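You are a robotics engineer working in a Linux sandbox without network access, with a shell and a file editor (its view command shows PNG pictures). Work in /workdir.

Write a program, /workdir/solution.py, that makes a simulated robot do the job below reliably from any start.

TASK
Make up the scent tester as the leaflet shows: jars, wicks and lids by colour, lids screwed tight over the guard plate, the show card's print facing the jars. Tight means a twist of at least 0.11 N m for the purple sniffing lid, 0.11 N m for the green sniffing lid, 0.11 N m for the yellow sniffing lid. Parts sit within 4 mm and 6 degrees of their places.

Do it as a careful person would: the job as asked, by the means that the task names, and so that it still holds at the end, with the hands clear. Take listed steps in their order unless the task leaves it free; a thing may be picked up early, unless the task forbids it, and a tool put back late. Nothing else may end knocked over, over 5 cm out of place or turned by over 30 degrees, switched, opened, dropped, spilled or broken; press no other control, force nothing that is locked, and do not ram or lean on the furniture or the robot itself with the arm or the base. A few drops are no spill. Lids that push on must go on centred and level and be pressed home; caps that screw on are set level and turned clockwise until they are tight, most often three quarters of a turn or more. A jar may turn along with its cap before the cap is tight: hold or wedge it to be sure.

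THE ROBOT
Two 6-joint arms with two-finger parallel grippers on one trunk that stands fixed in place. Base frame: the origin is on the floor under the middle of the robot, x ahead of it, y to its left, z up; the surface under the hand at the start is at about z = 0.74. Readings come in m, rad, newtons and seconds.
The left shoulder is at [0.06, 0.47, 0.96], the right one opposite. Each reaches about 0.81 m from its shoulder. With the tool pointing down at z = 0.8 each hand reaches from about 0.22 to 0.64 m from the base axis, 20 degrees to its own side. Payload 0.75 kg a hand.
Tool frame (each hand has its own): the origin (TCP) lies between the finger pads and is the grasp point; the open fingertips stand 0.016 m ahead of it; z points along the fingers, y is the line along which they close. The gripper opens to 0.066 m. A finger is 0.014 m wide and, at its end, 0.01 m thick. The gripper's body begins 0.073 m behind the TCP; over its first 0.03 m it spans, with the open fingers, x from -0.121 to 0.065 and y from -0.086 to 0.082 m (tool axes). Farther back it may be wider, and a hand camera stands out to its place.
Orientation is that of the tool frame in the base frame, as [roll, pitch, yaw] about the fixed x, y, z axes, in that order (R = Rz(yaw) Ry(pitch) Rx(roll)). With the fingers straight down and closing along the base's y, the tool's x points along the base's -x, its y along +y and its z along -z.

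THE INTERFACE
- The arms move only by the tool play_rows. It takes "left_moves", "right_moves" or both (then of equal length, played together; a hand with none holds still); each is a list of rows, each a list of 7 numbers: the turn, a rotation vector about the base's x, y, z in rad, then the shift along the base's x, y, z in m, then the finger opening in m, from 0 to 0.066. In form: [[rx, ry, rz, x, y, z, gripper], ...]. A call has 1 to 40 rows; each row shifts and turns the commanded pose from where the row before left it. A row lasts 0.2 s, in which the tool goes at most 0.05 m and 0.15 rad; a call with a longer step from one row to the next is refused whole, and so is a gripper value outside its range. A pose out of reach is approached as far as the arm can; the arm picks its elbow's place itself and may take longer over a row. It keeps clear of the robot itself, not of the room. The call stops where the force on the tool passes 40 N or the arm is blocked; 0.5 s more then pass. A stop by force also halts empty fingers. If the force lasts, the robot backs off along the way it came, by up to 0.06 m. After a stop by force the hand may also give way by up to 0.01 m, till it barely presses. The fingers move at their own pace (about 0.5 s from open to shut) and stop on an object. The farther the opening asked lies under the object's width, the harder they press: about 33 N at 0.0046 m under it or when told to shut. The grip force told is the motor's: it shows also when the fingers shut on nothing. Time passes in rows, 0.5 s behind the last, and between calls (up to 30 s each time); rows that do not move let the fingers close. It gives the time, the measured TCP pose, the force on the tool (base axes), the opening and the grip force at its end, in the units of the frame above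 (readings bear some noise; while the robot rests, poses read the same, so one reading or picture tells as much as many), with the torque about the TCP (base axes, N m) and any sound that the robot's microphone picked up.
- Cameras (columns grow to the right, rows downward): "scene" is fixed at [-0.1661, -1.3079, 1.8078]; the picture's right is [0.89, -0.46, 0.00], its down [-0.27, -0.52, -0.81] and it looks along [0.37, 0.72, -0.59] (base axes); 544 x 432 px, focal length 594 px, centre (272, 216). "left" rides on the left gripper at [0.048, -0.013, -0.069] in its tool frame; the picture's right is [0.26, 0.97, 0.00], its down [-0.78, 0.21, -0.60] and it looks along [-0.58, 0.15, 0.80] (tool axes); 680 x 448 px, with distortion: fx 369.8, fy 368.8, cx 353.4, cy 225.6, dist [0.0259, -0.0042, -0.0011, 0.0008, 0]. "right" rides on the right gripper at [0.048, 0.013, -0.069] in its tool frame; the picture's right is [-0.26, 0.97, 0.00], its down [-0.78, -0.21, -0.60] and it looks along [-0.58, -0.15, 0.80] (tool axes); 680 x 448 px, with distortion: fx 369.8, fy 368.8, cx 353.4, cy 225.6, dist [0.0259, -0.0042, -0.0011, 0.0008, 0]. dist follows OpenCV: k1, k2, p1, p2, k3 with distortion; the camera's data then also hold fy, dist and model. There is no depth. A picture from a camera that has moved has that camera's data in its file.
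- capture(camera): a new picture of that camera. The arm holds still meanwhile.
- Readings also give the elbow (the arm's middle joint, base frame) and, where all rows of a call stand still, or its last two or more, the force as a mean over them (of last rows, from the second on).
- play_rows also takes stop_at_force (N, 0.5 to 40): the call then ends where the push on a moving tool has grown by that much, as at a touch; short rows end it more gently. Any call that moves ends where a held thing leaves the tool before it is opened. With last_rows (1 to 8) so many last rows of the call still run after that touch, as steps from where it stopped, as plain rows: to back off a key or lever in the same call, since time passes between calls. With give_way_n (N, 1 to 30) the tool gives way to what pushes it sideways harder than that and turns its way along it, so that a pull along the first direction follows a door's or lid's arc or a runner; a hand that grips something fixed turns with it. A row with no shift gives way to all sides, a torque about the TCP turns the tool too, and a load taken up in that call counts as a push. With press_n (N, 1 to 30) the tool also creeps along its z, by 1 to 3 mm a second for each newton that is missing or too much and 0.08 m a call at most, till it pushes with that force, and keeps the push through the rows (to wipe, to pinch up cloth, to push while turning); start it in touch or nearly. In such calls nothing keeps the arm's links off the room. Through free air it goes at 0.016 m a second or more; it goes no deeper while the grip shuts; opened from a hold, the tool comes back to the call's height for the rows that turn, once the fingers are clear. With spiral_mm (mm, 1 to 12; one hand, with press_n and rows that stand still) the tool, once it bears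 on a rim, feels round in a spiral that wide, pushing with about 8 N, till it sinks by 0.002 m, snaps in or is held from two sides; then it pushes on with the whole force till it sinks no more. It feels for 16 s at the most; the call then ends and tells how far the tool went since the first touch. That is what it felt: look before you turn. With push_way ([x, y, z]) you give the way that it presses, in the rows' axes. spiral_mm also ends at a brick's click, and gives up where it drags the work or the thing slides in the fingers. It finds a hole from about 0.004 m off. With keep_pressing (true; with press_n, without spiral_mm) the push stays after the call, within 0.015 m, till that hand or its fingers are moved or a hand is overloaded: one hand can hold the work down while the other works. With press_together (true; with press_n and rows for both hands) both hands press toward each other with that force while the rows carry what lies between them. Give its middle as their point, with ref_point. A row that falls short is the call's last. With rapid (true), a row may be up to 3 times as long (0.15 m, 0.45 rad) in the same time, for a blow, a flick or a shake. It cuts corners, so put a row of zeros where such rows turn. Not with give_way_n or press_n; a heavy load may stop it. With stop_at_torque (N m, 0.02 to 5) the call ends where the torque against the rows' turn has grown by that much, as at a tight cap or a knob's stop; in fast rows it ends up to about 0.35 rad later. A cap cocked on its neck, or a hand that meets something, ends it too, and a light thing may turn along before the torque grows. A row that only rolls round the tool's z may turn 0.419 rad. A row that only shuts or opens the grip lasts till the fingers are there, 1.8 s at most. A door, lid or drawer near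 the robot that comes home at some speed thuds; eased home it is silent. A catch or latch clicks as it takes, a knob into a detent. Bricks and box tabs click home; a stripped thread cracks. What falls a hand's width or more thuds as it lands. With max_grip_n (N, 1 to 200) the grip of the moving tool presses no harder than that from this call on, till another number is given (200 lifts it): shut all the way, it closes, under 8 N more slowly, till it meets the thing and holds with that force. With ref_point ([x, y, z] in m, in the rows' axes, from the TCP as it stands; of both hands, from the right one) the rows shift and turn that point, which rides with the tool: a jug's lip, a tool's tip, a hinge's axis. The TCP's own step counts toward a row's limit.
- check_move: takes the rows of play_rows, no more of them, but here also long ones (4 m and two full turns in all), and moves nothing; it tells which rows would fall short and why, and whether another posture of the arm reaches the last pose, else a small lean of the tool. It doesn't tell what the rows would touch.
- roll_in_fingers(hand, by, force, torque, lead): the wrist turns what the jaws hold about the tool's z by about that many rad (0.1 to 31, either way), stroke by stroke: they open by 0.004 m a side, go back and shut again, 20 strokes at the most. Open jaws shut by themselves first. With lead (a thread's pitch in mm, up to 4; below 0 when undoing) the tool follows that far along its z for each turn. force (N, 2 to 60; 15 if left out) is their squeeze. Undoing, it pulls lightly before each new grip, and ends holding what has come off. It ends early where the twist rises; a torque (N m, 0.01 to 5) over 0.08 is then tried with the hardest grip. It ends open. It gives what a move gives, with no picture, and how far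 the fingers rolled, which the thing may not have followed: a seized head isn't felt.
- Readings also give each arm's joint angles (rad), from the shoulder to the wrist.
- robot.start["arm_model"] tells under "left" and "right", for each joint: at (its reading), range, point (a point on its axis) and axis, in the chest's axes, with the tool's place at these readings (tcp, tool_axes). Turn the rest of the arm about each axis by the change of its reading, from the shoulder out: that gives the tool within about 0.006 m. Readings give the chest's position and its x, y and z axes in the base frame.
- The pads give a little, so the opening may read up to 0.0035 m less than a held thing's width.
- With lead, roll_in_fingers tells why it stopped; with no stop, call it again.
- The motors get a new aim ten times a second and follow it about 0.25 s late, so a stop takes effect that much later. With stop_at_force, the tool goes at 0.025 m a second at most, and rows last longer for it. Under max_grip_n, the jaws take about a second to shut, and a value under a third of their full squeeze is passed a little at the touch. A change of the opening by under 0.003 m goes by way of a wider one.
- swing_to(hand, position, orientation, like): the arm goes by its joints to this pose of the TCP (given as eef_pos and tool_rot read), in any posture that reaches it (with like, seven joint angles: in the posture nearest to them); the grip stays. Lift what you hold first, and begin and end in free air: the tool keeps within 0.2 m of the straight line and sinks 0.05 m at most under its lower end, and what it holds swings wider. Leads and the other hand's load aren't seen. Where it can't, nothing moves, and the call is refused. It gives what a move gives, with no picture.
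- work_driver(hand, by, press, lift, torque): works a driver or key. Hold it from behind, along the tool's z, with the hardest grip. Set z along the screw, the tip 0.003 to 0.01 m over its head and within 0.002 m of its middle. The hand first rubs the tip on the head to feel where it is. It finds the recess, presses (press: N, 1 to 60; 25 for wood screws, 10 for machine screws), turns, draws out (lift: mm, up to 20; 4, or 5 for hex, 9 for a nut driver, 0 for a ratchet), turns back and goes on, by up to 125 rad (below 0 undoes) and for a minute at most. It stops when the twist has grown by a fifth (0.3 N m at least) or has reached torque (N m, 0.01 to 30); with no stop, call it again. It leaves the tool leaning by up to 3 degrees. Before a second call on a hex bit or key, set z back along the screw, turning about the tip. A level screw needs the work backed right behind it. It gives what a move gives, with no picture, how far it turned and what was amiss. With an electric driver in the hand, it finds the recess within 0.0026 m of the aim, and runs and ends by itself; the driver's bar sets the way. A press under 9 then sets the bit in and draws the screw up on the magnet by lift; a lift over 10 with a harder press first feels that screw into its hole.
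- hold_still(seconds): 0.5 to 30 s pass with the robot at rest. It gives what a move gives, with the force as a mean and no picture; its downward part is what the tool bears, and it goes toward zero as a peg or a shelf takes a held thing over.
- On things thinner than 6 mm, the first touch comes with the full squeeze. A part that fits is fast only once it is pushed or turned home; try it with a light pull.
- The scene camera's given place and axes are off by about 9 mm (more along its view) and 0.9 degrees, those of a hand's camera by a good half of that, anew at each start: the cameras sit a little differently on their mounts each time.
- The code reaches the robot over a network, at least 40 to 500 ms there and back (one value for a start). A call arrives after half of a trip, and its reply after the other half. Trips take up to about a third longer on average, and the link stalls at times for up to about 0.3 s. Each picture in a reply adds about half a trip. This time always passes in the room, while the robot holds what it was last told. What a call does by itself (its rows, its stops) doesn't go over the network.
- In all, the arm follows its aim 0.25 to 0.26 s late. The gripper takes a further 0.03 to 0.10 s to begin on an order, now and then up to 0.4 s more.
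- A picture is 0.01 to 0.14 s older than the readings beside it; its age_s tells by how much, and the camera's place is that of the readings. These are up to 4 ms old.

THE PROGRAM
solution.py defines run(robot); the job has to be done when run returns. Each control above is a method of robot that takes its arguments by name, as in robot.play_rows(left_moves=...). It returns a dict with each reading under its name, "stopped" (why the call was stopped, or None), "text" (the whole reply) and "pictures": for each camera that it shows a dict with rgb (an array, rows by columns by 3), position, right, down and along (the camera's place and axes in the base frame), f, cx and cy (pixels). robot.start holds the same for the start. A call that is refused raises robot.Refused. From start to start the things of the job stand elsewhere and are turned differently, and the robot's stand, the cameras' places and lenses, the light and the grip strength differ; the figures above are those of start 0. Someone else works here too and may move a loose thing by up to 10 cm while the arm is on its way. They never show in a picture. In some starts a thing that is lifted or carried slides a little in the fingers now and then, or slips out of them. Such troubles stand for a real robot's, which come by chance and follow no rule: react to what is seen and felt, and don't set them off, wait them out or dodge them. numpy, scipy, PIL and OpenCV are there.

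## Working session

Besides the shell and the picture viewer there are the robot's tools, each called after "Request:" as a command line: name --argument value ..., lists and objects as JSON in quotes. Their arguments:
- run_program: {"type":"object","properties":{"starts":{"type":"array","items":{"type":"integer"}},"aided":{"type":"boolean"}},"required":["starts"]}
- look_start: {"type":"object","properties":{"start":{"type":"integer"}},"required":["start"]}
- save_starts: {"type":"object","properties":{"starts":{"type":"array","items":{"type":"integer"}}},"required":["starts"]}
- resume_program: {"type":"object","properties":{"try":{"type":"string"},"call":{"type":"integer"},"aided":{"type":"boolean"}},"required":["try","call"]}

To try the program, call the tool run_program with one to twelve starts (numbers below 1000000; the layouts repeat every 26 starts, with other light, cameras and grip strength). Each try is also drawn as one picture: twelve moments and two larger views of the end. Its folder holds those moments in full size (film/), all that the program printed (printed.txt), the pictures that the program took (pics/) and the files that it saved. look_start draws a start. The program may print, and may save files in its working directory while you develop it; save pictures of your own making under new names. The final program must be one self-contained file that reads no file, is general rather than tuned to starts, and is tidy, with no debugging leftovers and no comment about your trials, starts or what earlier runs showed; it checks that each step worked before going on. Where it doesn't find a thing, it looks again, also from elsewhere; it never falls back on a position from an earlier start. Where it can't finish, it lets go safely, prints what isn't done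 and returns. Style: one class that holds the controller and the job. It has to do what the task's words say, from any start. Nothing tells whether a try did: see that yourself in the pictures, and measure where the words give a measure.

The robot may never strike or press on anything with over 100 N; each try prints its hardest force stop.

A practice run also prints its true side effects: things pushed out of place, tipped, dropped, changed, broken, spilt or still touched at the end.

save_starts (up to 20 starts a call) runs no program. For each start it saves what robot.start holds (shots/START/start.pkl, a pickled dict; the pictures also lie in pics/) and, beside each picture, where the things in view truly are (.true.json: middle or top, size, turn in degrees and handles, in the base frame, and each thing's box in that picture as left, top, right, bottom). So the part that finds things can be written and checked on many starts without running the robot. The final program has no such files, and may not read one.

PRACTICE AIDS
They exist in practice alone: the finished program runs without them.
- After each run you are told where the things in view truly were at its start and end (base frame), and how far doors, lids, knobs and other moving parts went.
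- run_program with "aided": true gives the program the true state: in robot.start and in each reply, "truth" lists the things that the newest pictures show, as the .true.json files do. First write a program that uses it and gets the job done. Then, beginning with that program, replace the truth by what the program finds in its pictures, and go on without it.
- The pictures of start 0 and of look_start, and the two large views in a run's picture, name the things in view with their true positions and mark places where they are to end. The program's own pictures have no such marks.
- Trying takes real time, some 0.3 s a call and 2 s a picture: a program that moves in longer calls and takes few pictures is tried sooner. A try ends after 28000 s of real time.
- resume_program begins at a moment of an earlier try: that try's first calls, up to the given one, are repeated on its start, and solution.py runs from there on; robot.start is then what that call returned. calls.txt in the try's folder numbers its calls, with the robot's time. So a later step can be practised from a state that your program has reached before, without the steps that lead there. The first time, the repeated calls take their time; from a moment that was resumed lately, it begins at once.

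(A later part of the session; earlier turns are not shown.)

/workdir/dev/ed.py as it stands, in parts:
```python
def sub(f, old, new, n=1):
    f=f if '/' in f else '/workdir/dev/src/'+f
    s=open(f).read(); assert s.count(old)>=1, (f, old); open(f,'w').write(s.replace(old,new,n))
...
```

```bash
cd /workdir/dev; cat src/f_calib.py; cat src/h_handle.py
```

```text
    # ------------------------------------------------------------ calibrating

    def solve_calibration(self, sightings):
        """Fits each arm's camera mount, joint offsets and shoulder to what it saw of the base.

        Gives how far each sighting is from the fit, in units of its noise."""
        base = self.base
        spread = np.r_[CALIBRATION_SPREAD, CALIBRATION_SPREAD, 0.05, 0.05, 0.3]
        first, values = footing(base.pose, TABLE), np.zeros(len(spread))

        def unpack(values, hand):
            own = values[..., 18 * HANDS.index(hand):][..., :18]
            mount, root = self.arms[hand].given_mount @ motion(own[..., :6]), shoulder(hand) @ motion(own[..., 12:])
            place = first @ shift(values[..., 36], values[..., 37]) @ turn("z", values[..., 38])
            return mount, own[..., 6:12], root, place

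        for sweep in range(12):
            trials, misses = values + np.vstack([0 * spread, 1e-6 * np.eye(len(spread))]), []
            for hand, joints, seen in sightings:
                mount, offsets, root, place = unpack(trials, hand)
                misses.append(as_step(inv(place) @ root @ forward(hand, joints + offsets) @ mount @ seen))
            misses = np.stack(misses, 1) / SIGHTING_NOISE
            sizes = norm(misses[0], axis=1)
            misses = (misses / np.hypot(1, sizes / 4 * (sweep > 3))[:, None]).reshape(len(trials), -1)
            slope = (misses[1:] - misses[0]) / 1e-6
            information = slope @ slope.T + np.diag(spread ** -2.0)
            values -= np.linalg.solve(information, slope @ misses[0] + values / spread ** 2)
        for hand, arm in self.arms.items():
            arm.mount, arm.offsets, arm.root, base.pose = unpack(values, hand)
        return sizes

    def see_base(self, hand, whites):
        """Measures the base in a new picture, however badly the arm is calibrated. Gives a sighting, or None."""
        arm, base = self.arms[hand], self.base
        view = self.look(hand)
        if not whites:
            brightness = view.raw.min(2)
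            arm.white = np.median(view.raw[brightness >= np.percentile(brightness, 97)], 0)
            self.develop(view)

        def refine(pose):
            for reaches in ((20, 14, 10, 6), (10, 6, 4, 2.5, 2)):
                fit = self.fit(base, [view], pose, UNCALIBRATED, reaches=reaches)
                pose = fit.pose
            return fit

        fits = [refine(base.pose)] if whites else []
        for tilt in CAMERA_TILTS:
            if fits and best_of(fits).share > 0.8:
                break
            tilted = Record(**{**vars(view), "camera": stepped(view.camera, tilt)})
            poses = self.candidates(base, [tilted], np.eye(4), (0.3, -0.35, 0), (0.68, 0.3, 2 * np.pi))
            fits += [refine(view.camera @ inv(tilted.camera) @ pose) for pose in poses]
        best = best_of(fits)
        if best is None or best.share < 0.68 or best.met < 200:
            return None
        pixels = pixels_of(view, best.pose, probes("pale", 1, range(-80, 81, 20), (22, 32, 42), [BASE_TOP])[2])
        whites += list(sample(view.raw, pixels)[sample(view.open, pixels) > 0.9])
        arm.white = np.median(whites, 0) if whites else arm.white
        if base.pose is None:
            base.pose = best.pose
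        return hand, view.joints, inv(view.camera) @ best.pose

    def viewpoints(self, hand, target, distances):
        """Tool poses, well within an arm's reach, from which its camera looks at a target."""
        azimuth, tilt, roll, distance = grid(np.linspace(-1.3, 1.3, 9), np.linspace(-0.5, 0.5, 6),
                                             np.linspace(-0.4, 0.4, 5), distances)
        orientations = turn("z", azimuth_from(hand, target) + azimuth) @ turn("x", roll) @ pointing_down(0, tilt)
        tools = aimed(self.arms[hand].mount, orientations, target, distance)
        joints = self.joints_for(hand, tools)
        return tools[(joint_margin(joints) > 0.08) & (abs(joints[:, 3]) < 1.1)]

    def calibrate_arm(self, hand, attempt, sightings):
        """Adds an arm's sightings of the base, from well above everything; tells whether they all agree."""
        arm, overviews = self.arms[hand], list(self.survey_poses(hand, attempt))
        whites, visited, count, sizes = [], [arm.joints], 0, np.zeros(1)
        while count < 8 and len(visited) < 16 and sizes.max() < 25:
            if self.base.pose is not None:
                tools = self.viewpoints(hand, self.base.pose[:3, 3] + 0.02 * UP, (0.2, 0.25, 0.3))
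                tools = tools[(tools[:, 2, 3] > 0.895) & (tools[:, 0, 3] < 0.5)]
                changes = self.joints_for(hand, tools)[:, None] - visited
                novelty = norm(changes * (2, 1.5, 1, 1, 1, 0.7), axis=2).min(1)
                self.travel(hand, tools[novelty.argmax() if count else novelty.argsort()[len(tools) // 4]])
            elif overviews:
                self.travel(hand, overviews.pop(0))
            else:
                break
            visited.append(arm.joints)
            sighting = self.see_base(hand, whites)
            if sighting:
                sightings.append(sighting)
                sizes, count = self.solve_calibration(sightings), count + 1
        return count >= 6 and (sizes > 8).sum() <= 2 and sizes.max() < 25

    def calibrate(self):
        """Finds out where the tools and cameras of both arms truly are; each attempt looks from other places."""
        attempt, sightings, self.base.pose = self.calibrations % 3, [], None
        self.calibrations += 1
        for hand in HANDS:
            self.anchor(hand)
        for hand in HANDS[::-1 if attempt == 1 else 1]:
            self.park(OTHER[hand])
            if not self.calibrate_arm(hand, attempt, sightings):
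                raise RuntimeError(f"the {hand} arm's sightings of the base don't agree")
        self.calibrated = True

    # ------------------------------------------------------------ handling

    def goal(self, part):
        """Where a part is let go."""
        return self.base.pose @ part.home @ shift(z=part.drop)

    def is_home(self, part):
        """Tells whether a part sits in its place; a lid may still have to be screwed down."""
        if part.seat is None:
            return False
        errors = difference(part.seat, part.home @ part.shape.alike)
        error = errors[abs(errors[:, 2]).argmin()]
        askew = norm(error[:2] if part.shape.symmetry == ROUND else error[:3])
        height = error[5] - np.clip(error[5], 0, part.drop if part.kind == "lid" else 0)
        return norm(error[3:5]) < 3.5 * MM and abs(height) < 3 * MM and askew < part.slant

    def take_hold(self, hand, thing, grip, width):
        """Notes that a thing rides with a hand from now on."""
        arm = self.arms[hand]
        if not self.holder_of(thing):
            thing.origin = thing.pose
        arm.held, arm.grip, arm.gripped = thing, grip, min(arm.opening, width - MM)
        thing.seat, thing.missed_at, thing.misses, thing.turned, thing.tight = None, None, 0, 0.0, False

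    def grasp(self, hand, thing, grasp):
        """Goes to a thing, measuring it on the way, and shuts the fingers on it."""
        arm, table = self.arms[hand], thing.grasps
        pinch, planned = (0, 0, PINCH), thing.pose
        spread = (OTHER_EYE if self.holder_of(thing) else RELEASED if thing.seat is not None
                  else IN_HOLDER if thing.kind == "card" else NEAR)
        arm.width = OPEN
        self.travel(hand, backed_off(thing.pose @ table.pick[grasp]))
        for distance in (0.022, 0.0):
            view = self.look(hand)
            self.sight(thing, view, spread)
            self.watch(view)
            if norm(difference(thing.pose, planned) * (1, 1, 1, 15, 15, 15)) > 0.15:
                raise RuntimeError(f"the {thing.name} has moved")
            arm.width = table.opening[grasp]
            goal = backed_off(thing.pose @ table.pick[grasp], distance)
            self.slide(hand, backed_off(goal, MM))
            self.settle(hand, goal, pinch, 1.2 * MM, 2 * MM + distance / 10, 3)
        self.fingers(hand, 0.0)
        if not -4.5 * MM < arm.opening - table.width[grasp] < 4 * MM or arm.opening < 0.5 * MM:
            raise RuntimeError(f"the fingers did not shut on the {thing.name}")
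        self.take_hold(hand, thing, inv(table.held[grasp]), table.width[grasp])

    def lift(self, hand):
        """Lifts what the hand has taken hold of, and sees how it hangs."""
        self.slide(hand, shift(z=0.06 if self.arms[hand].held.kind == "card" else 0.035) @ self.tool(hand))
        if self.droop(hand) > 0.02:
            self.travel(hand, shift(z=self.droop(hand) - 0.01) @ self.tool(hand))
        self.measure_held(hand, [self.look(hand)])

    def pick(self, hand, thing, grasp):
        """Takes a thing up; if that fails, the grasp stays on record, so that another one is preferred."""
        thing.tried.append(thing.pose @ thing.grasps.pick[grasp])
        self.park(OTHER[hand])
        self.grasp(hand, thing, grasp)
        self.lift(hand)
        thing.tried.clear()

    def release(self, hand):
        """Lets go and draws back."""
        arm = self.arms[hand]
        self.relax(hand)
        arm.held = None
        self.fingers(hand, min(arm.opening + (0.009 if 0.005 < arm.opening < 0.012 else 0.016), OPEN))
        self.withdraw(hand)

    def withdraw(self, hand):
        """Draws the hand back, by a way that the other hand leaves free, and opens it."""
        tool, other = self.tool(hand), cKDTree(self.hand_cloud(OTHER[hand]))
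        ways = [backed_off(tool, np.array([[0.008], [0.018], [0.033], [BACK_OFF]]), rise) for rise in (1, 0.4, 0)]
        way = max(ways, key=lambda way: min(other.query(apply(way, hand_points(OPEN)[:, :3]))[0].min(), 0.03))
        self.follow(hand, self.joints_for(hand, way), 0.012)
        self.fingers(hand, OPEN)

    def set_down(self, hand, place):
        """Lets the held thing go at a place; where the hand can't do so, at a free one, or else where it came from."""
        arm, thing, hold = self.arms[hand], self.arms[hand].held, self.present_hold(hand)
        places, cramped = self.free_places(thing)
        order = np.argsort(cramped + self.strain(hand, places[:, None] @ hold.tools[0]).min(1))
        for place in [place, *places[order[:40]]]:
            costs = self.holding_costs(thing, place, hold)[0]
            if np.isfinite(costs.min()):
                place = place @ thing.shape.alike[costs.argmin()]
                break
        else:
            place = thing.origin
            if joint_margin(self.joints_for(hand, place @ inv(arm.grip))) < -0.06:
                raise RuntimeError(f"there is no room to set the {thing.name} down")
        self.park(OTHER[hand])
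        self.travel(hand, shift(z=0.03) @ place @ inv(arm.grip))
        view = self.look(hand)
        self.watch(view)
        with suppress(RuntimeError):
            self.measure_held(hand, [view])
        home = place @ inv(arm.grip)
        self.settle(hand, shift(z=1.5 * HOVER) @ home, arm.grip[:3, 3], 2 * MM)
        self.slide(hand, shift(z=-0.003) @ home, pace=0.005, free=False)
        rested = shift(*thing.pose[:2, 3] - place[:2, 3]) @ place
        self.release(hand)
        thing.pose = rested
        self.sight(thing, self.look(hand))

    def hand_over(self, hand, plan):
        """Passes the held thing to the other hand, which first has a look at it."""
        thing, taker = self.arms[hand].held, OTHER[hand]
        self.park(taker)
        self.travel(hand, plan.stop @ inv(self.arms[hand].grip))
        self.travel(taker, self.plan_onlooker(taker, thing))
        views = [self.look(hand), self.look(taker)]
        self.measure_held(hand, views)
        self.sight(thing, views[1], OTHER_EYE)
        if self.shared_room(thing, self.tool(hand), thing.pose @ thing.grasps.pick[plan.taker]) < 0.006:
            raise RuntimeError(f"the {thing.name} hangs so that the hands would meet")
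        self.grasp(taker, thing, plan.taker)
        self.release(hand)
        self.park(hand)
        self.measure_held(taker, [self.look(taker)])

    def line_up(self, hand, spin, hover):
        """Holds the thing over its place, measuring both anew till they agree. Gives the tool's pose at home.

        The holding hand sees the card edge-on, so the other one looks on, while the card is well clear of the slot."""
        arm, thing = self.arms[hand], self.arms[hand].held
        for _ in range(4):
            view, grip = self.look(hand), arm.grip
            self.sight(self.base, view)
            if thing.kind != "card":
                self.measure_held(hand, [view])
            else:
                if hover > HOVER:
                    self.measure_held(hand, [view, self.second_view(OTHER[hand])])
                self.measure_across(hand, view)
            if norm(difference(arm.grip, grip)[:3]) > 8 * DEG:
                raise RuntimeError(f"the {thing.name} has swung in the fingers")
            home = self.goal(thing) @ spin @ inv(arm.grip)
            above = shift(z=thing.guide + hover) @ home
            error = self.error(hand, above, arm.grip[:3, 3])
            if norm(error[3:]) > 0.025:
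                self.slide(hand, above)
            precision = 1.5 if hover > HOVER else 1.0 if thing.kind in ("jar", "wick") else 0.65
            self.settle(hand, above, arm.grip[:3, 3], precision * MM, tries=5)
            if norm(error[3:5]) < hover / 4 and abs(error[5]) < 0.7 * hover and norm(error[:3]) < 1.5 * DEG:
                break
        return home

    def height_over(self, hand, home):
        return -self.error(hand, home, self.arms[hand].grip[:3, 3])[5]

    def jiggle(self, hand, home):
        """Circles the foot of a held thing that bears on a rim, while its aim goes a little deeper and toward home.

        The upper arm is aimed far enough down that it doesn't ride up."""
        arm = self.arms[hand]
        x, y, _ = 1.5 * self.error(hand, home, arm.grip[:3, 3])[3:].clip(-2 * MM, 2 * MM)
        slope = self.slopes(hand, arm.joints, arm.grip[:3, 3]) / LEEWAY[:, None]
        wanted = (0, 0, 0, x, y, -1.3 * MM) / LEEWAY
        change = np.linalg.solve(slope.T @ slope + np.diag(JOINT_STRIDE ** -2.0), slope.T @ wanted)
        sag, play = lags(arm.joints)
        change[1] = max(change[1], (arm.joints - sag + 0.7 * play - arm.aim)[1])
        share = np.linspace(0, 1, 21)[1:, None]
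        swings = np.sin(2 * np.pi * (share * (2.5, 0, 0, 0, 2.5, 1.5) + (0, 0, 0, 0, 0.25, 0))) * JIGGLE
        swell = np.sqrt(np.sin(np.pi * share).clip(0))
        self.play(hand, arm.aim + np.minimum(2 * share, 1) * change + swell * swings, rest=1)

    def sink(self, hand, home, height, limit):
        """Lowers the held thing gently toward a height over home; tells whether it gets under limit."""
        self.slide(hand, shift(z=height) @ home, pace=0.005, free=False)
        for _ in range(3):
            if self.height_over(hand, home) > limit:
                self.jiggle(hand, home)
        return self.height_over(hand, home) <= limit

    def lower(self, hand, home):
        """Sinks the held thing into its place, and starts a lid on its thread; tells whether it got there."""
        thing = self.arms[hand].held
        entries = [(3.5, 2.2)] if thing.kind in ("lid", "card") else [(6, 3.3), (10, 6)]
        for depth, least in entries:
            if not self.sink(hand, home, thing.guide - depth * MM, thing.guide - least * MM):
                return False
        if thing.kind == "card":
            return self.slot_in(hand)
        if thing.kind == "lid":
            self.sink(hand, home, -MM, 3 * MM)
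            turns = about(self.goal(thing)[:3, 3], turn("z", np.linspace(0, -0.5, 5)[1:]))
            self.follow(hand, self.joints_for(hand, shift(z=-2 * MM) @ turns @ home), free=False)
            thing.turned = 0.5
            return True
        return (self.sink(hand, home, -2 * MM, 4 * MM)
                and (self.height_over(hand, home) < 2 * MM or self.sink(hand, home, -6 * MM, 2.5 * MM)))

    def slot_in(self, hand):
        """Sinks the card from its slot's mouth to the floor while the other hand looks on; tells whether it got there.

        The card swings in the fingers if one end bears on the rim; it is then drawn toward its lower end.
        Once it has been pushed down, it may drop the last of the way."""
        arm, card, aside, pushes = self.arms[hand], self.arms[hand].held, 0.0, 0
        for _ in range(6):
            self.measure_held(hand, [self.look(hand), self.second_view(OTHER[hand])])
            goal = self.goal(card)
            _, swing, _, along, _, height = as_step(inv(goal) @ card.pose)
            higher_end = height + CARD_HALF_WIDTH * MM * abs(swing)
            if higher_end < (2.5 + 1.5 * pushes) * MM:
                return True
            entered = higher_end < card.guide - 4 * MM
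            if entered:
                aside, pushes = 0.0, pushes + 1
            elif abs(swing) > 1.2 * DEG:
                aside += 1.5 * MM * np.sign(swing)
                draw = goal @ shift(aside - along, 0, 0.5 * MM) @ inv(goal)
                self.slide(hand, draw @ self.tool(hand), pace=0.005, free=False)
            target = -2.5 * MM if entered else card.guide - 8 * MM
            self.sink(hand, goal @ shift(aside) @ inv(arm.grip), target, target + 4.5 * MM)
        return False

    def fit_in(self, hand):
        """Sets the held part in its place, lets go and checks that it sits there."""
        arm, thing = self.arms[hand], self.arms[hand].held
        spin = thing.shape.alike[self.placing_costs(thing, self.present_hold(hand)).argmin()]
        self.park(OTHER[hand])
        height = thing.guide + 2.5 * HOVER + self.droop(hand)
        self.travel(hand, shift(z=height) @ self.goal(thing) @ spin @ inv(arm.grip))
        if thing.kind == "card":
            self.travel(OTHER[hand], self.plan_onlooker(OTHER[hand], thing, self.droop(hand)))
            self.line_up(hand, spin, 2.5 * HOVER)
        thing.misses += 1
        home = self.line_up(hand, spin, HOVER)
        if not self.lower(hand, home):
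            self.slide(hand, shift(z=thing.guide + HOVER - self.height_over(hand, home)) @ self.tool(hand))
            raise RuntimeError(f"the {thing.name} won't go into its place")
        self.release(hand)
        thing.seat = thing.home @ shift(z=thing.drop if thing.kind == "lid" else 0) @ spin
        self.check_seat(OTHER[hand] if thing.kind == "card" else hand, thing)

    def check_seat(self, hand, part, spread=RELEASED):
        """Makes sure that a part sits in its place. Of a lid, the height is measured as well."""
        self.put(self.base, self.base.pose)
        view, seat = self.look(hand), part.seat
        self.sight(self.base, view, OTHER_EYE if part.kind == "card" else NEAR)
        if part.kind == "lid" or self.fit(part, [view], part.pose, SEATED).share < 0.75:
            self.sight(part, view, spread)
        if not self.is_home(part):
            raise RuntimeError(f"the {part.name} doesn't sit right")
        if part.kind != "lid":
            self.put(part, self.base.pose @ seat)

    # ------------------------------------------------------------ screwing

    def wrist_torque(self, hand):
        """The torque against a clockwise turn, as the last joint's motor feels it."""
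        return -np.dot(self.reply[hand + "_moment"], self.tool(hand)[:3, 2])

    def along_thread(self, lid, stroke, way):
        """The tool poses of a stroke as the lid sinks (way 1) or rises (way -1) on its thread."""
        turned = np.clip(lid.turned + way * 0.1 * np.arange(len(stroke)), 0, 4 * np.pi)
        x, y, z = self.goal(lid)[:3, 3]
        return shift(x, y, z - turned / (2 * np.pi) * THREAD_PITCH * MM) @ stroke[::way]

    def grip_lid(self, hand, lid, tool, force):
        """Shuts the fingers on a lid that sits on its jar."""
        arm = self.arms[hand]
        arm.width = 0.056
        if norm(self.error(hand, tool)[3:]) > 0.008:
            self.slide(hand, backed_off(tool, MM))
        self.settle(hand, tool, (0, 0, PINCH), 1.0 * MM, 1.5 * MM)
        self.fingers(hand, 0.0, force)
        if abs(arm.opening - lid.grasps.width[0]) > 3 * MM:
            raise RuntimeError(f"the fingers did not shut on the {lid.name}")

    def wind_back(self, hand, tools):
        """Lets go of a lid and goes back through the tool poses that have turned it."""
        self.relax(hand)
        self.fingers(hand, 0.056)
        if len(tools):
            self.follow(hand, self.joints_for(hand, shift(z=2 * MM) @ tools[::-1]))

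    def screw(self, lid):
        """Turns a lid clockwise, stroke by stroke, till two fresh holds in a row meet the twist of a tight lid.

        A stroke also ends where the fingers begin to walk off the lid."""
        hand, stroke = self.plan_stroke(lid)
        firm = 0
        self.park(OTHER[hand])
        self.travel(hand, backed_off(shift(*lid.pose[:3, 3]) @ stroke[0], 0.03))
        while firm < 2 and lid.turned < 4 * 2 * np.pi:
            self.check_seat(hand, lid, ON_THREAD)
            tools = self.along_thread(lid, stroke, 1)
            self.grip_lid(hand, lid, tools[0], LID_GRIP + np.clip(2 * (lid.turned - 4.5 * np.pi), 0, 12))
            done, met, strayed = 0, False, False
            while done < len(tools) - 1 and not met and not strayed:
                part = tools[done + 1:done + (2 if firm and done < 6 else 4 if lid.turned > 3.5 * np.pi else 10)]
                self.follow(hand, self.joints_for(hand, shift(z=-MM) @ part), free=False)
                done, lid.turned = done + len(part), lid.turned + 0.1 * len(part)
                met = self.wrist_torque(hand) > TIGHT
                strayed = norm(self.error(hand, part[-1], (0, 0, PINCH))[3:5]) > 3 * MM
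            firm = firm + 1 if met else 0
            self.wind_back(hand, tools[:done if firm < 2 else 0])
        self.withdraw(hand)
        self.check_seat(hand, lid, ON_THREAD)
        lid.tight = firm == 2 and lid.seat[2, 3] < (THREAD_END + 2.5) * MM
        if not lid.tight:
            self.unscrew(lid)
            raise RuntimeError(f"the {lid.name} has not run down tight on its thread")

    def unscrew(self, lid):
        """Turns a lid back off its thread and lifts it, so that it can be set on anew."""
        hand, stroke = self.plan_stroke(lid)
        lid.turned = min(lid.turned, 4.5 * np.pi)
        self.park(OTHER[hand])
        self.travel(hand, backed_off(shift(*lid.pose[:3, 3]) @ stroke[-1], 0.03))
        while True:
            self.sight(self.base, self.look(hand))
            tools = self.along_thread(lid, stroke, -1)
            self.grip_lid(hand, lid, tools[0], FULL_GRIP)
            self.follow(hand, self.joints_for(hand, shift(z=2 * MM) @ tools[1:]), free=False)
            lid.turned -= 0.1 * (len(tools) - 1)
            if lid.turned < -0.5:
                break
            self.wind_back(hand, tools[:-1])
        self.take_hold(hand, lid, inv(tools[-1]) @ self.goal(lid), lid.grasps.width[0])
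        self.lift(hand)

    # ------------------------------------------------------------ the job

    def is_done(self, part):
        return self.is_home(part) and (part.tight or part.kind != "lid")

    def advance(self, part):
        """Takes the next step toward a part's being done."""
        if self.unsurveyed or self.base.pose is None or part.pose is None:
            self.survey()
            if part.pose is None or self.base.pose is None:
                self.patience -= 3
                raise RuntimeError(f"the {(part if part.pose is None else self.base).name} is nowhere to be seen")
        elif self.is_home(part):
            self.screw(part)
        elif part.turned and part.seat is not None and norm((part.seat - part.home)[:2, 3]) < 6 * MM:
            self.unscrew(part)
        else:
            self.carry(part)

    def carry(self, part):
        """Takes the next step of a part's way to its place."""
        plan, holder = self.plan(part), self.holder_of(part)
        if np.isinf(plan.cost):
            self.unsurveyed = True
            if holder and part.kind != "card":
                self.set_down(holder, part.origin)
            raise RuntimeError(f"no way was found to take the {part.name} to its place")
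        if not holder:
            self.pick(plan.hand, part, plan.grasp)
        elif plan.stop is None:
            self.fit_in(holder)
        elif plan.taker is None:
            self.set_down(holder, plan.stop)
        else:
            self.hand_over(holder, plan)

    def recover(self):
        """After a hitch: notes what has left the fingers, and gets the hands clear of the things."""
        for hand, arm in self.arms.items():
            if self.has_lost_hold(hand):
                arm.held.missed_at, arm.held.pose = arm.held.pose[:2, 3], None
                arm.held, self.unsurveyed = None, True
            if arm.held and self.tool(hand)[2, 3] < 0.95:
                self.slide(hand, shift(z=0.03) @ self.tool(hand))
            elif not arm.held and self.tool(hand)[2, 3] < 0.95:
                self.release(hand)
            elif not arm.held and arm.width < OPEN:
                self.fingers(hand, OPEN)

    def persist(self, step, finished, patience):
        """Repeats a step till finished says so, through so many hitches at most; tells whether it came to that."""
        self.patience = patience
        for _ in range(3 * patience):
            if finished() or self.patience <= 0:
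                break
            try:
                if self.shaken:
                    self.shaken = False
                    self.recover()
                step()
            except Exception as hitch:
                print(f"Hitch: {hitch}.")
                self.patience, self.shaken = self.patience - 1, True
        return finished()

    def retire(self, hand):
        """Sets down what a hand still holds, and takes the hand out of the way."""
        if self.arms[hand].held:
            self.set_down(hand, self.arms[hand].held.origin)
        self.park(hand)

    def run(self):
        """Does the parts in the leaflet's order, and goes on to none before the last one is done."""
        ready = self.persist(self.calibrate, lambda: self.calibrated, 3)
        for part in self.parts:
            ready = ready and self.persist(partial(self.advance, part), partial(self.is_done, part), 10)
        for hand in HANDS:
            self.persist(partial(self.retire, hand), partial(self.is_parked, hand), 3)
        undone = [part.name for part in self.parts if not self.is_done(part)]
        print("Not done: " + ", ".join(undone) + "." if undone else "The scent tester is made up.")


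def run(robot):
    ScentTester(robot).run()
```

```bash
cd /workdir/dev; cat build.py; cat ed.py; cat sumry.sh; cat lg.sh; cat hooks.py
```

```text
import glob,sys
def source(): return ''.join(open(f).read() for f in sorted(glob.glob('/workdir/dev/src/[a-z]_*.py')))
if __name__=='__main__':
    open('/workdir/solution.py','w').write(source()+''.join('\n'+open(f).read() for f in sys.argv[1:]))
def sub(f, old, new, n=1):
    f=f if '/' in f else '/workdir/dev/src/'+f
    s=open(f).read(); assert s.count(old)>=1, (f, old); open(f,'w').write(s.replace(old,new,n))
def between(f, a, b, new):
    f=f if '/' in f else '/workdir/dev/src/'+f
    s=open(f).read(); i=s.index(a); j=s.index(b,i) if b else len(s); open(f,'w').write(s[:i]+new+s[j:])
#!/bin/bash
# usage: sumry.sh RUNNO [max lines]
for d in /workdir/runs/$1_start*; do echo "== $(basename $d) $(tail -1 $d/calls.txt | cut -d' ' -f1-3)"; grep -E '^!!|STOP|SOUND|Error|sink.*(False|n=[1-9])' $d/log.txt | sed -E 's/ +/ /g; s/ p[0-9]+ [0-9.]+ sink//' | cut -c1-150 | head -${2:-14}; done
#!/bin/bash
# usage: lg.sh RUN FROM TO [exclude-regex]
sed -E 's/ +/ /g; s/^ //; s/\[ /[/g; s/-0\.0\b/0/g; s/ 0\.0\b/ 0/g; s/\[0\.0\b/[0/g' /workdir/runs/$1/log.txt | awk -v a=$2 -v b=$3 '($1+0>=a && $1+0<=b)||(($1=="!!"||$1=="STOP"||$1=="SOUND") && $2>=a && $2<=b)' | grep -vE "${4:-XXXX}" | cut -d' ' -f1,2,4- | cut -c1-150
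import pickle, time, os, traceback
np.set_printoptions(linewidth=220, formatter={'float': lambda v: '%6.2f' % v})
LOG = open('log.txt', 'w', buffering=1)
def log(*a): print(*a, file=LOG)
class Counting:
    def __init__(s, robot): s.r = robot; s.start = robot.start; s.Refused = robot.Refused; s.n = 0; s.pics = 0; s.clock = 0; s.truth = {}; s.tr(robot.start)
    def tr(s, d):
        t = d.get('truth', []); t = t['things'] if isinstance(t, dict) else t
        for x in t: s.truth[x['name']] = x
    def __getattr__(s, k):
        def f(**kw):
            s.n += 1; d = getattr(s.r, k)(**kw); s.clock = d.get('clock', s.clock); s.tr(d)
            if k == 'capture': s.pics += 1
            if d.get('stopped'): log('   STOP', s.n, d['stopped'])
            if 'sound' in d.get('text', '').lower() or 'heard' in d.get('text', '').lower(): log('   SOUND', s.n, [l for l in d['text'].split('\n') if 'sound' in l.lower() or 'heard' in l.lower()])
            return d
        return f
def st(v): return 'r[%5.1f %5.1f %5.1f] t[%6.1f %6.1f %6.1f]' % (*(v[:3] / DEG), *(v[3:] / MM))
def wrap(name, after):
    f = getattr(ScentTester, name, None)
    if f is None: return
    def g(self, *a, **k):
        pre = {n: t.pose for n, t in self.things.items()}
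        try: r = f(self, *a, **k)
        except RuntimeError as e:
            if not getattr(e, 'seen', 0): log('!!', self.robot.n, 'p%d' % self.robot.pics, name, e, getattr(self, 'first', '')); e.seen = 1
            raise
        except Exception as e:
            if not getattr(e, 'seen', 0): log('!! Error', self.robot.n, traceback.format_exc()); e.seen = 1
            raise
        m = after(self, r, pre, *a, **k)
        if m: log('%4d p%-3d %6.1f %s %s' % (self.robot.n, self.robot.pics, self.robot.clock, name, m))
        return r
    setattr(ScentTester, name, g)
def _fit(s, r, pre, t, views, *a, **k):
    s.last = r; s.nfit = getattr(s, 'nfit', 0) + 1
    if s.nfit == 1: s.first = ''
    if s.nfit <= 2: s.first += '[%s %.2f/%d]' % (t.name, r.share, r.expected)
def _look(s, r, pre, hand):
    s.view = r; s.nfit = 0
    os.makedirs('v', exist_ok=True)
    pickle.dump(dict(hand=hand, camera=r.camera, joints=r.joints, focal=r.focal, centre=r.centre, distortion=r.distortion, arms={h: {k: (v.name if k == 'held' and v else v) for k, v in vars(a).items()} for h, a in s.arms.items()}, poses=pre, seats={n: t.seat for n, t in s.things.items()}, n=s.robot.n), open('v/%03d.pkl' % s.robot.pics, 'wb'))
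def lastfit(s): return 'share %.2f met %d n%d' % (s.last.share, s.last.met, s.nfit)
def fm(s, h): return 'F%s M%s' % (np.array(s.reply[h + '_force']), np.array(s.reply[h + '_moment']))
PLAYS = []
def _play(s, r, pre, h, aims, **k):
    a = s.arms[h]
    if len(aims): PLAYS.append((s.robot.n, h, aims[-1], a.joints, a.held.kind if a.held else None, a.bias))
def _follow(s, r, pre, h, W, pace=0.04, free=True):
    PLAYS[-1] += (W[-1], free, len(W))
def _wt(s, r, pre, h):
    lid = [t for t in s.parts if t.kind == 'lid' and not t.tight][0]; p = apply(inv(s.base.pose @ lid.home), apply(s.tool(h), [(0, 0, PINCH)]))[0] / MM
    return '%.2f turned %.1f g %.0f p %s' % (r, lid.turned, s.reply[h + '_finger_force'], p.round(1))
def tilt(T): return np.arcsin(-T[2, 0]) / DEG
wrap('fit', _fit); wrap('look', _look); wrap('play', _play); wrap('follow', _follow); wrap('wrist_torque', _wt)
wrap('see_base', lambda s, r, pre, h, w: '%s %s %s' % (h, bool(r), lastfit(s) if hasattr(s, 'last') else ''))
wrap('solve_calibration', lambda s, r, pre, x: str(r) if len(r) in (8, 16) or r.max() > 8 else '')
wrap('locate', lambda s, r, pre, t, *a: '%s %s %s' % (t.name, r, '' if t.pose is None else '%s %.0f up %.1f' % (t.pose[:3, 3] / MM, heading(t.pose) / DEG, t.pose[2, 2])))
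wrap('sight', lambda s, r, pre, t, *a: '%s %s %s%s' % (t.name, lastfit(s), st(difference(t.pose, pre[t.name])), '' if t.seat is None else ' seat ' + st(as_step(inv(t.home) @ t.seat @ turn('z', -heading(t.seat))))))
wrap('measure_held', lambda s, r, pre, h, v: '%s %s %s' % (s.arms[h].held.name, lastfit(s), st(as_step(inv(s.tool(h) @ shift(z=PINCH)) @ s.arms[h].held.pose @ inv(pre[s.arms[h].held.name]) @ s.tool(h) @ shift(z=PINCH)))))
wrap('settle', lambda s, r, pre, h, g, p, *a, **k: st(s.error(h, g, p)))
wrap('slide', lambda s, r, pre, h, g, **k: '%s Fz %.0f' % (st(s.error(h, g)), s.reply[h + '_force'][2]))
wrap('travel', lambda s, r, pre, h, g: '%s %s q%s' % (h, st(s.error(h, g)), s.arms[h].joints))
wrap('fingers', lambda s, r, pre, h, w, *a: '%.1f -> %.1f %.1fN' % (w / MM, s.arms[h].opening / MM, s.reply[h + '_finger_force']))
wrap('lower', lambda s, r, pre, h, home: '%s %s %.1f' % (s.arms[h].held.name, r, s.height_over(h, home) / MM))
wrap('plan', lambda s, r, pre, t: '======== %s %s cost %.1f %s ' % (t.name, r.hand, r.cost, 'direct' if r.stop is None else 'table' if r.taker is None else 'air') + ('held' if r.grasp is None else 'tilt %.0f w %.0f sq %s' % (tilt(t.grasps.held[r.grasp]), t.grasps.width[r.grasp] / MM, t.grasps.square[r.grasp])))
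def _where(s, h, home):
    a = s.arms[h]; e = -s.error(h, home, a.grip[:3, 3])[3:] / MM; e[2] -= a.held.guide / MM; return '(%.1f %.1f %.1f)' % tuple(e)
_sink0, _jig0 = ScentTester.sink, ScentTester.jiggle
def _jig(s, h, home): s.trail.append(_where(s, h, home)); _jig0(s, h, home)
def _sink(s, h, home, height, limit):
    s.trail = []; r = _sink0(s, h, home, height, limit); t = s.arms[h].held
    log('%4d p%-3d %6.1f sink %s to %.0f %s n=%d %s' % (s.robot.n, s.robot.pics, s.robot.clock, t.name, (height - t.guide) / MM, r, len(s.trail), ' '.join(s.trail + [_where(s, h, home)]))); return r
ScentTester.sink, ScentTester.jiggle = _sink, _jig
wrap('anchor', lambda s, r, pre, h: '%s %s %s' % (h, r, ((s.arms[h].aim + lags(s.arms[h].joints)[0] - s.arms[h].joints) * 1e3)))
wrap('plan_stroke', lambda s, r, pre, t: '======== %s %s n %d tilt %.0f' % (t.name, r[0], len(r[1]), tilt(r[1][0])))
def _adv(s, r, pre, part):
    pickle.dump(PLAYS, open('plays.pkl', 'wb')); pickle.dump(dump(s), open('ck_%04d.pkl' % s.robot.n, 'wb'))
    return 'CK %s done %s cpu %.0f' % (part.name, s.is_done(part), time.process_time())
wrap('advance', _adv); wrap('locate_fallen', lambda s, r, pre, t, *v: '%s %s %s' % (t.name, t.seat is not None and st(as_step(t.seat)), lastfit(s))); wrap('recover', lambda s, r, pre: 'ok'); wrap('calibrate', lambda s, r, pre: _adv(s, r, pre, s.parts[0]))
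def dump(s): return dict(table_top=s.table_top, n=s.robot.n, pics=s.robot.pics, arms={h: {k: (v.name if k == 'held' and v else v) for k, v in vars(a).items()} for h, a in s.arms.items()}, poses={n: t.pose for n, t in s.things.items()}, seats={n: t.seat for n, t in s.things.items()}, extra={n: {k: v for k, v in vars(t).items() if k in ('turned', 'tight')} for n, t in s.things.items()})
def save(s, tag):
    pickle.dump(dump(s), open('ck_%s.pkl' % tag.replace(' ', '_'), 'wb')); log('CHECKPOINT', tag, s.robot.n)
def load(robot, f):
    c = pickle.load(open('/workdir/runs/' + f, 'rb'))
    start = robot.start; robot.start = pickle.load(open('/workdir/shots/0/start.pkl', 'rb')); s = ScentTester(robot); robot.start = start
    for n, t in s.things.items():
        t.pose, t.seat = c['poses'].get(n), c['seats'].get(n); vars(t).update({k: v for k, v in c.get('extra', {}).get(n, {}).items() if k in ('turned', 'tight')})
    for h, a in c['arms'].items(): vars(s.arms[h]).update(a)
    for a in s.arms.values():
        a.held = s.things[a.held] if a.held else None
        if hasattr(a, 'sag'): a.aim = a.aim + a.sag
    s.unsurveyed = False; s.calibrated = True; s.table_top = c.get('table_top', s.table_top)
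    robot.n = c['n']; s.play('left', [], rest=1); return s
def finish(s):
    s.run()
def guarded(robot, f):
    try: f()
    except Exception: log(traceback.format_exc()); print(traceback.format_exc()[-400:])
    pickle.dump(PLAYS, open('plays.pkl', 'wb')); print(robot.n, 'calls', robot.pics, 'pics', 'cpu %.0f' % time.process_time())
def run(robot):
    robot = Counting(robot); guarded(robot, ScentTester(robot).run)
```

```bash
cd /workdir/dev; python3 - <<'E'
from ed import sub
sub('h_handle.py','lambda: self.calibrated, 3)','lambda: self.calibrated, 5)')
sub('f_calib.py','''f"the {hand} arm's sightings of the base don't agree"''','''f"the {hand} arm got no sound sightings of the base"''')
E
python3 build.py; cd ..; awk 'length>120' solution.py | wc -l; wc -l solution.py; python3 -c "import solution; print(solution.run)"; grep -nE 'open\(|pickle|truth|import ' solution.py; cp -r dev/src dev/src_039
```

```text
0
1913 solution.py
<function run at 0x7efc5aaba020>
7:from contextlib import suppress
8:from functools import lru_cache, partial
9:from itertools import product
10:from types import SimpleNamespace as Record
12:import cv2
13:import numpy as np
14:from scipy.ndimage import gaussian_filter1d
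15:from scipy.spatial import ConvexHull, cKDTree
16:from scipy.spatial.transform import Rotation
```

```bash
cd /workdir; sed -n 1,210p solution.py
```

```text
"""Makes up the scent tester: jars, wicks, guard plate, lids and show card.

Both arms first calibrate themselves on the tester base. Every part is then found, picked,
measured in the fingers, set in its place and checked by the two hand cameras.
Lengths are in metres, angles in radians, poses are 4 x 4 matrices in the base frame.
"""
from contextlib import suppress
from functools import lru_cache, partial
from itertools import product
from types import SimpleNamespace as Record

import cv2
import numpy as np
from scipy.ndimage import gaussian_filter1d
from scipy.spatial import ConvexHull, cKDTree
from scipy.spatial.transform import Rotation

MM = 0.001
DEG = np.pi / 180
TABLE = 0.74
WORK_AREA = ((0.27, -0.55), (0.8, 0.45))    # the least and the greatest x and y at which things are sought
HANDS = ("left", "right")
OTHER = {"left": "right", "right": "left"}
OPEN = 0.066
BACK_OFF = 0.05     # the straight way of the tool to a thing and from it
HOVER = 0.008       # how far over its place a thing is lined up
DETOUR = 2.0        # the cost of a change of grasp on a thing's way
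BLIND = 5.0         # the cost of a grasp that hides the base from the hand's camera
FULL_GRIP = 200     # N; no limit
LID_GRIP = 15       # N; the fingers slip on a tight lid well before its thread is harmed
TIGHT = 0.3         # N m at the wrist: the 0.11 that is asked, the wrist's own friction and a margin
UP = np.array([0.0, 0.0, 1.0])
inv = np.linalg.inv
norm = np.linalg.norm


# ---------------------------------------------------------------- poses

def shift(x=0.0, y=0.0, z=0.0):
    """Translation; like turn, it takes arrays and then gives a stack of poses."""
    xyz = np.stack(np.broadcast_arrays(x, y, z), -1)
    pose = np.tile(np.eye(4), xyz.shape[:-1] + (1, 1))
    pose[..., :3, 3] = xyz
    return pose


def turn(axis, angle):
    """Rotation about an axis given by its letter."""
    i, j = {"x": (1, 2), "y": (2, 0), "z": (0, 1)}[axis]
    pose = np.tile(np.eye(4), np.shape(angle) + (1, 1))
    pose[..., i, i] = pose[..., j, j] = np.cos(angle)
    pose[..., j, i] = np.sin(angle)
    pose[..., i, j] = -np.sin(angle)
    return pose


def motion(step):
    """Pose from a rotation vector and a translation."""
    pose = shift(*np.moveaxis(step[..., 3:], -1, 0))
    pose[..., :3, :3] = Rotation.from_rotvec(step[..., :3].reshape(-1, 3)).as_matrix().reshape(*step.shape[:-1], 3, 3)
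    return pose


def as_step(pose):
    vector = Rotation.from_matrix(pose[..., :3, :3].reshape(-1, 3, 3)).as_rotvec().reshape(*pose.shape[:-2], 3)
    return np.concatenate([vector, pose[..., :3, 3]], -1)


def difference(goal, pose):
    """Turn and shift, in base axes, that lead from pose to goal."""
    step = as_step(goal @ inv(pose))
    step[..., 3:] = goal[..., :3, 3] - pose[..., :3, 3]
    return step


def stepped(pose, step):
    """The pose that a turn and shift, in base axes, lead to."""
    result = motion(step) @ pose
    result[..., :3, 3] = pose[..., :3, 3] + step[..., 3:]
    return result


def apply(pose, points):
    return np.asarray(points) @ np.swapaxes(pose[..., :3, :3], -1, -2) + pose[..., None, :3, 3]


def heading(pose):
    return np.arctan2(-pose[0, 1], pose[1, 1])


def footing(pose, height=None):
    """The upright frame at a pose's origin, or at another height."""
    return shift(*pose[:2, 3], pose[2, 3] if height is None else height) @ turn("z", heading(pose))


def about(point, pose):
    """A motion that is carried out about a point, in base axes."""
    return shift(*point) @ pose @ shift(*-np.asarray(point))


def grid(*axes):
    return [a.ravel() for a in np.meshgrid(*axes, indexing="ij")]


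def pointing_down(azimuth, tilt):
    """Tool orientation with the camera looking along azimuth and the fingers tilted that way."""
    return turn("z", azimuth) @ turn("y", np.pi - np.asarray(tilt))


def backed_off(tool, distance=BACK_OFF, rise=1.0):
    """The tool drawn back from its work, along its fingers and upward."""
    way = rise * UP - tool[..., :3, 2]
    return shift(*np.moveaxis(distance * way / norm(way, axis=-1, keepdims=True), -1, 0)) @ tool


# ---------------------------------------------------------------- the arms

SIDE = {"left": 1.0, "right": -1.0}
UPPER_ARM, ELBOW_BEND = np.hypot(0.3, 0.06), np.arctan2(0.06, 0.3)
FOREARM, HAND_LENGTH = 0.3, 0.1997
JOINT_LOW = np.array([-2.1, -1.66, ELBOW_BEND + 0.32, -2.1, 0.19, -2.96])
JOINT_HIGH = np.array([2.1, 1.215, 2.76, 2.1, 2.16, 2.96])
JOINT_EASE = np.array([1.2, 1.5, 3, 5, 5.5, 5.5]) * 1e-3  # smaller moves need less lead
JOINT_STILL = np.array([1.2, 4, 3, 2, 1.5, 4]) * 1e-3     # moves too small to be worth making
JOINT_STRIDE = np.array([8, 4, 8, 12, 15, 20]) * 1e-3     # the size of an easy correction
JIGGLE = np.array([8, 0, 0, 0, 13, 20]) * 1e-3            # swings that circle the tool by about 2 mm
LEEWAY = np.array([10, 10, 5, 0.3, 0.3, 1]) * 1e-3        # errors of the tool that weigh alike
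BIAS_LIMIT = np.array([0.02] * 3 + [0.008] * 3)           # how far a command may be trimmed
CALIBRATION_SPREAD = np.array([0.01] * 3 + [0.005] * 3 + [0.04] * 6 + [0.02] * 3 + [0.007] * 3)
SIGHTING_NOISE = np.array([0.002] * 3 + [0.0003] * 3)
# Guesses at how a camera that isn't calibrated yet is tilted from where it is read.
CAMERA_TILTS = np.array([[0] * 6] + [[np.cos(a), np.sin(a), 0, 0, 0, 0] for a in np.arange(6) * np.pi / 3]) * 5 * DEG


def shoulder(hand):
    return shift(0.06, 0.47 * SIDE[hand], 0.96)


def parking(hand):
    return shift(0.25, 0.42 * SIDE[hand], 1.02) @ pointing_down(0, 0)


def forward(hand, joints):
    """Tool pose relative to the shoulder."""
    q, s = np.moveaxis(joints, -1, 0), -SIDE[hand]
    return (turn("z", s * q[0]) @ turn("y", q[1] + ELBOW_BEND) @ shift(z=UPPER_ARM)
            @ turn("y", q[2] - ELBOW_BEND) @ shift(z=FOREARM) @ turn("z", s * q[3])
            @ turn("y", q[4]) @ turn("z", s * q[5]) @ shift(z=HAND_LENGTH))


def inverse(hand, pose, bend=0.0):
    """Joints for a tool pose relative to the shoulder; out of reach, the elbow keeps this bend."""
    s = -SIDE[hand]
    x, y, z = np.moveaxis(pose[..., :3, 3] - HAND_LENGTH * pose[..., :3, 2], -1, 0)
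    cosine = (x * x + y * y + z * z - UPPER_ARM ** 2 - FOREARM ** 2) / (2 * UPPER_ARM * FOREARM)
    elbow, waist = np.arccos(np.clip(cosine, -1, np.cos(bend))), np.arctan2(y, x)
    lean = np.arctan2(np.hypot(x, y), z) - np.arctan2(FOREARM * np.sin(elbow), UPPER_ARM + FOREARM * np.cos(elbow))
    wrist = turn("y", -lean - elbow) @ turn("z", -waist) @ pose
    return np.stack([s * waist, lean - ELBOW_BEND, elbow + ELBOW_BEND,
                     s * np.arctan2(wrist[..., 1, 2], wrist[..., 0, 2]), np.arccos(np.clip(wrist[..., 2, 2], -1, 1)),
                     s * np.arctan2(wrist[..., 2, 1], -wrist[..., 2, 0])], -1)


def limited(hand, joints, margin):
    """Joints that keep a margin from their limits. A tool too far out is drawn in, turned as it was."""
    low, high = JOINT_LOW + margin, JOINT_HIGH - margin
    drawn_in = inverse(hand, forward(hand, joints), low[2] - ELBOW_BEND)
    return np.clip(np.where(joints[..., 2:3] < low[2], drawn_in, joints), low, high)


def lags(joints):
    """How far the joints rest from their aims: by a sag, and by friction's play either way of it."""
    _, lean, elbow, _, wrist, _ = joints
    load = UPPER_ARM * np.sin(lean + ELBOW_BEND) + FOREARM * np.sin(lean + elbow) + 0.06 * np.sin(lean + elbow + wrist)
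    return np.array([[0.5, 61.5 * load - 5, 6.5, -0.5, 1.5, 0.5], [3, 32.5 * load + 5, 5, 2.5, 4.5, 5]]) * 1e-3


def aimed(mount, orientation, target, distance):
    """Tool pose in which the camera sees a target at a distance, just clear of the fingertips."""
    sight = mount @ turn("x", 0.2) @ shift(z=distance)
    return shift(*target) @ shift(*np.moveaxis(-(orientation @ sight)[..., :3, 3], -1, 0)) @ orientation


def joint_margin(joints):
    return np.minimum(joints - JOINT_LOW, JOINT_HIGH - joints).min(-1)


def azimuth_from(hand, point):
    return np.arctan2(*(point - shoulder(hand)[:3, 3])[1::-1])


def read_tool(reply, hand):
    pose = shift(*reply[hand + "_eef_pos"])
    pose[:3, :3] = Rotation.from_euler("xyz", reply[hand + "_tool_rot"]).as_matrix()
    return pose


def read_camera(picture):
    pose = shift(*picture["position"])
    axes = np.array([picture["right"], picture["down"], picture["along"]]).T
    pose[:3, :3] = Rotation.from_matrix(axes).as_matrix()
    return pose


# ---------------------------------------------------------------- shapes (sizes in mm, origin under the middle)

COLOURS = ("purple", "green", "yellow")
POCKET_X = dict(zip(COLOURS, (-66, 0, 66)))
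POCKET_Y, POCKET_FLOOR, BASE_TOP = -10, 11.7, 28
SLOT_Y, SLOT_FLOOR = 58, 12
```

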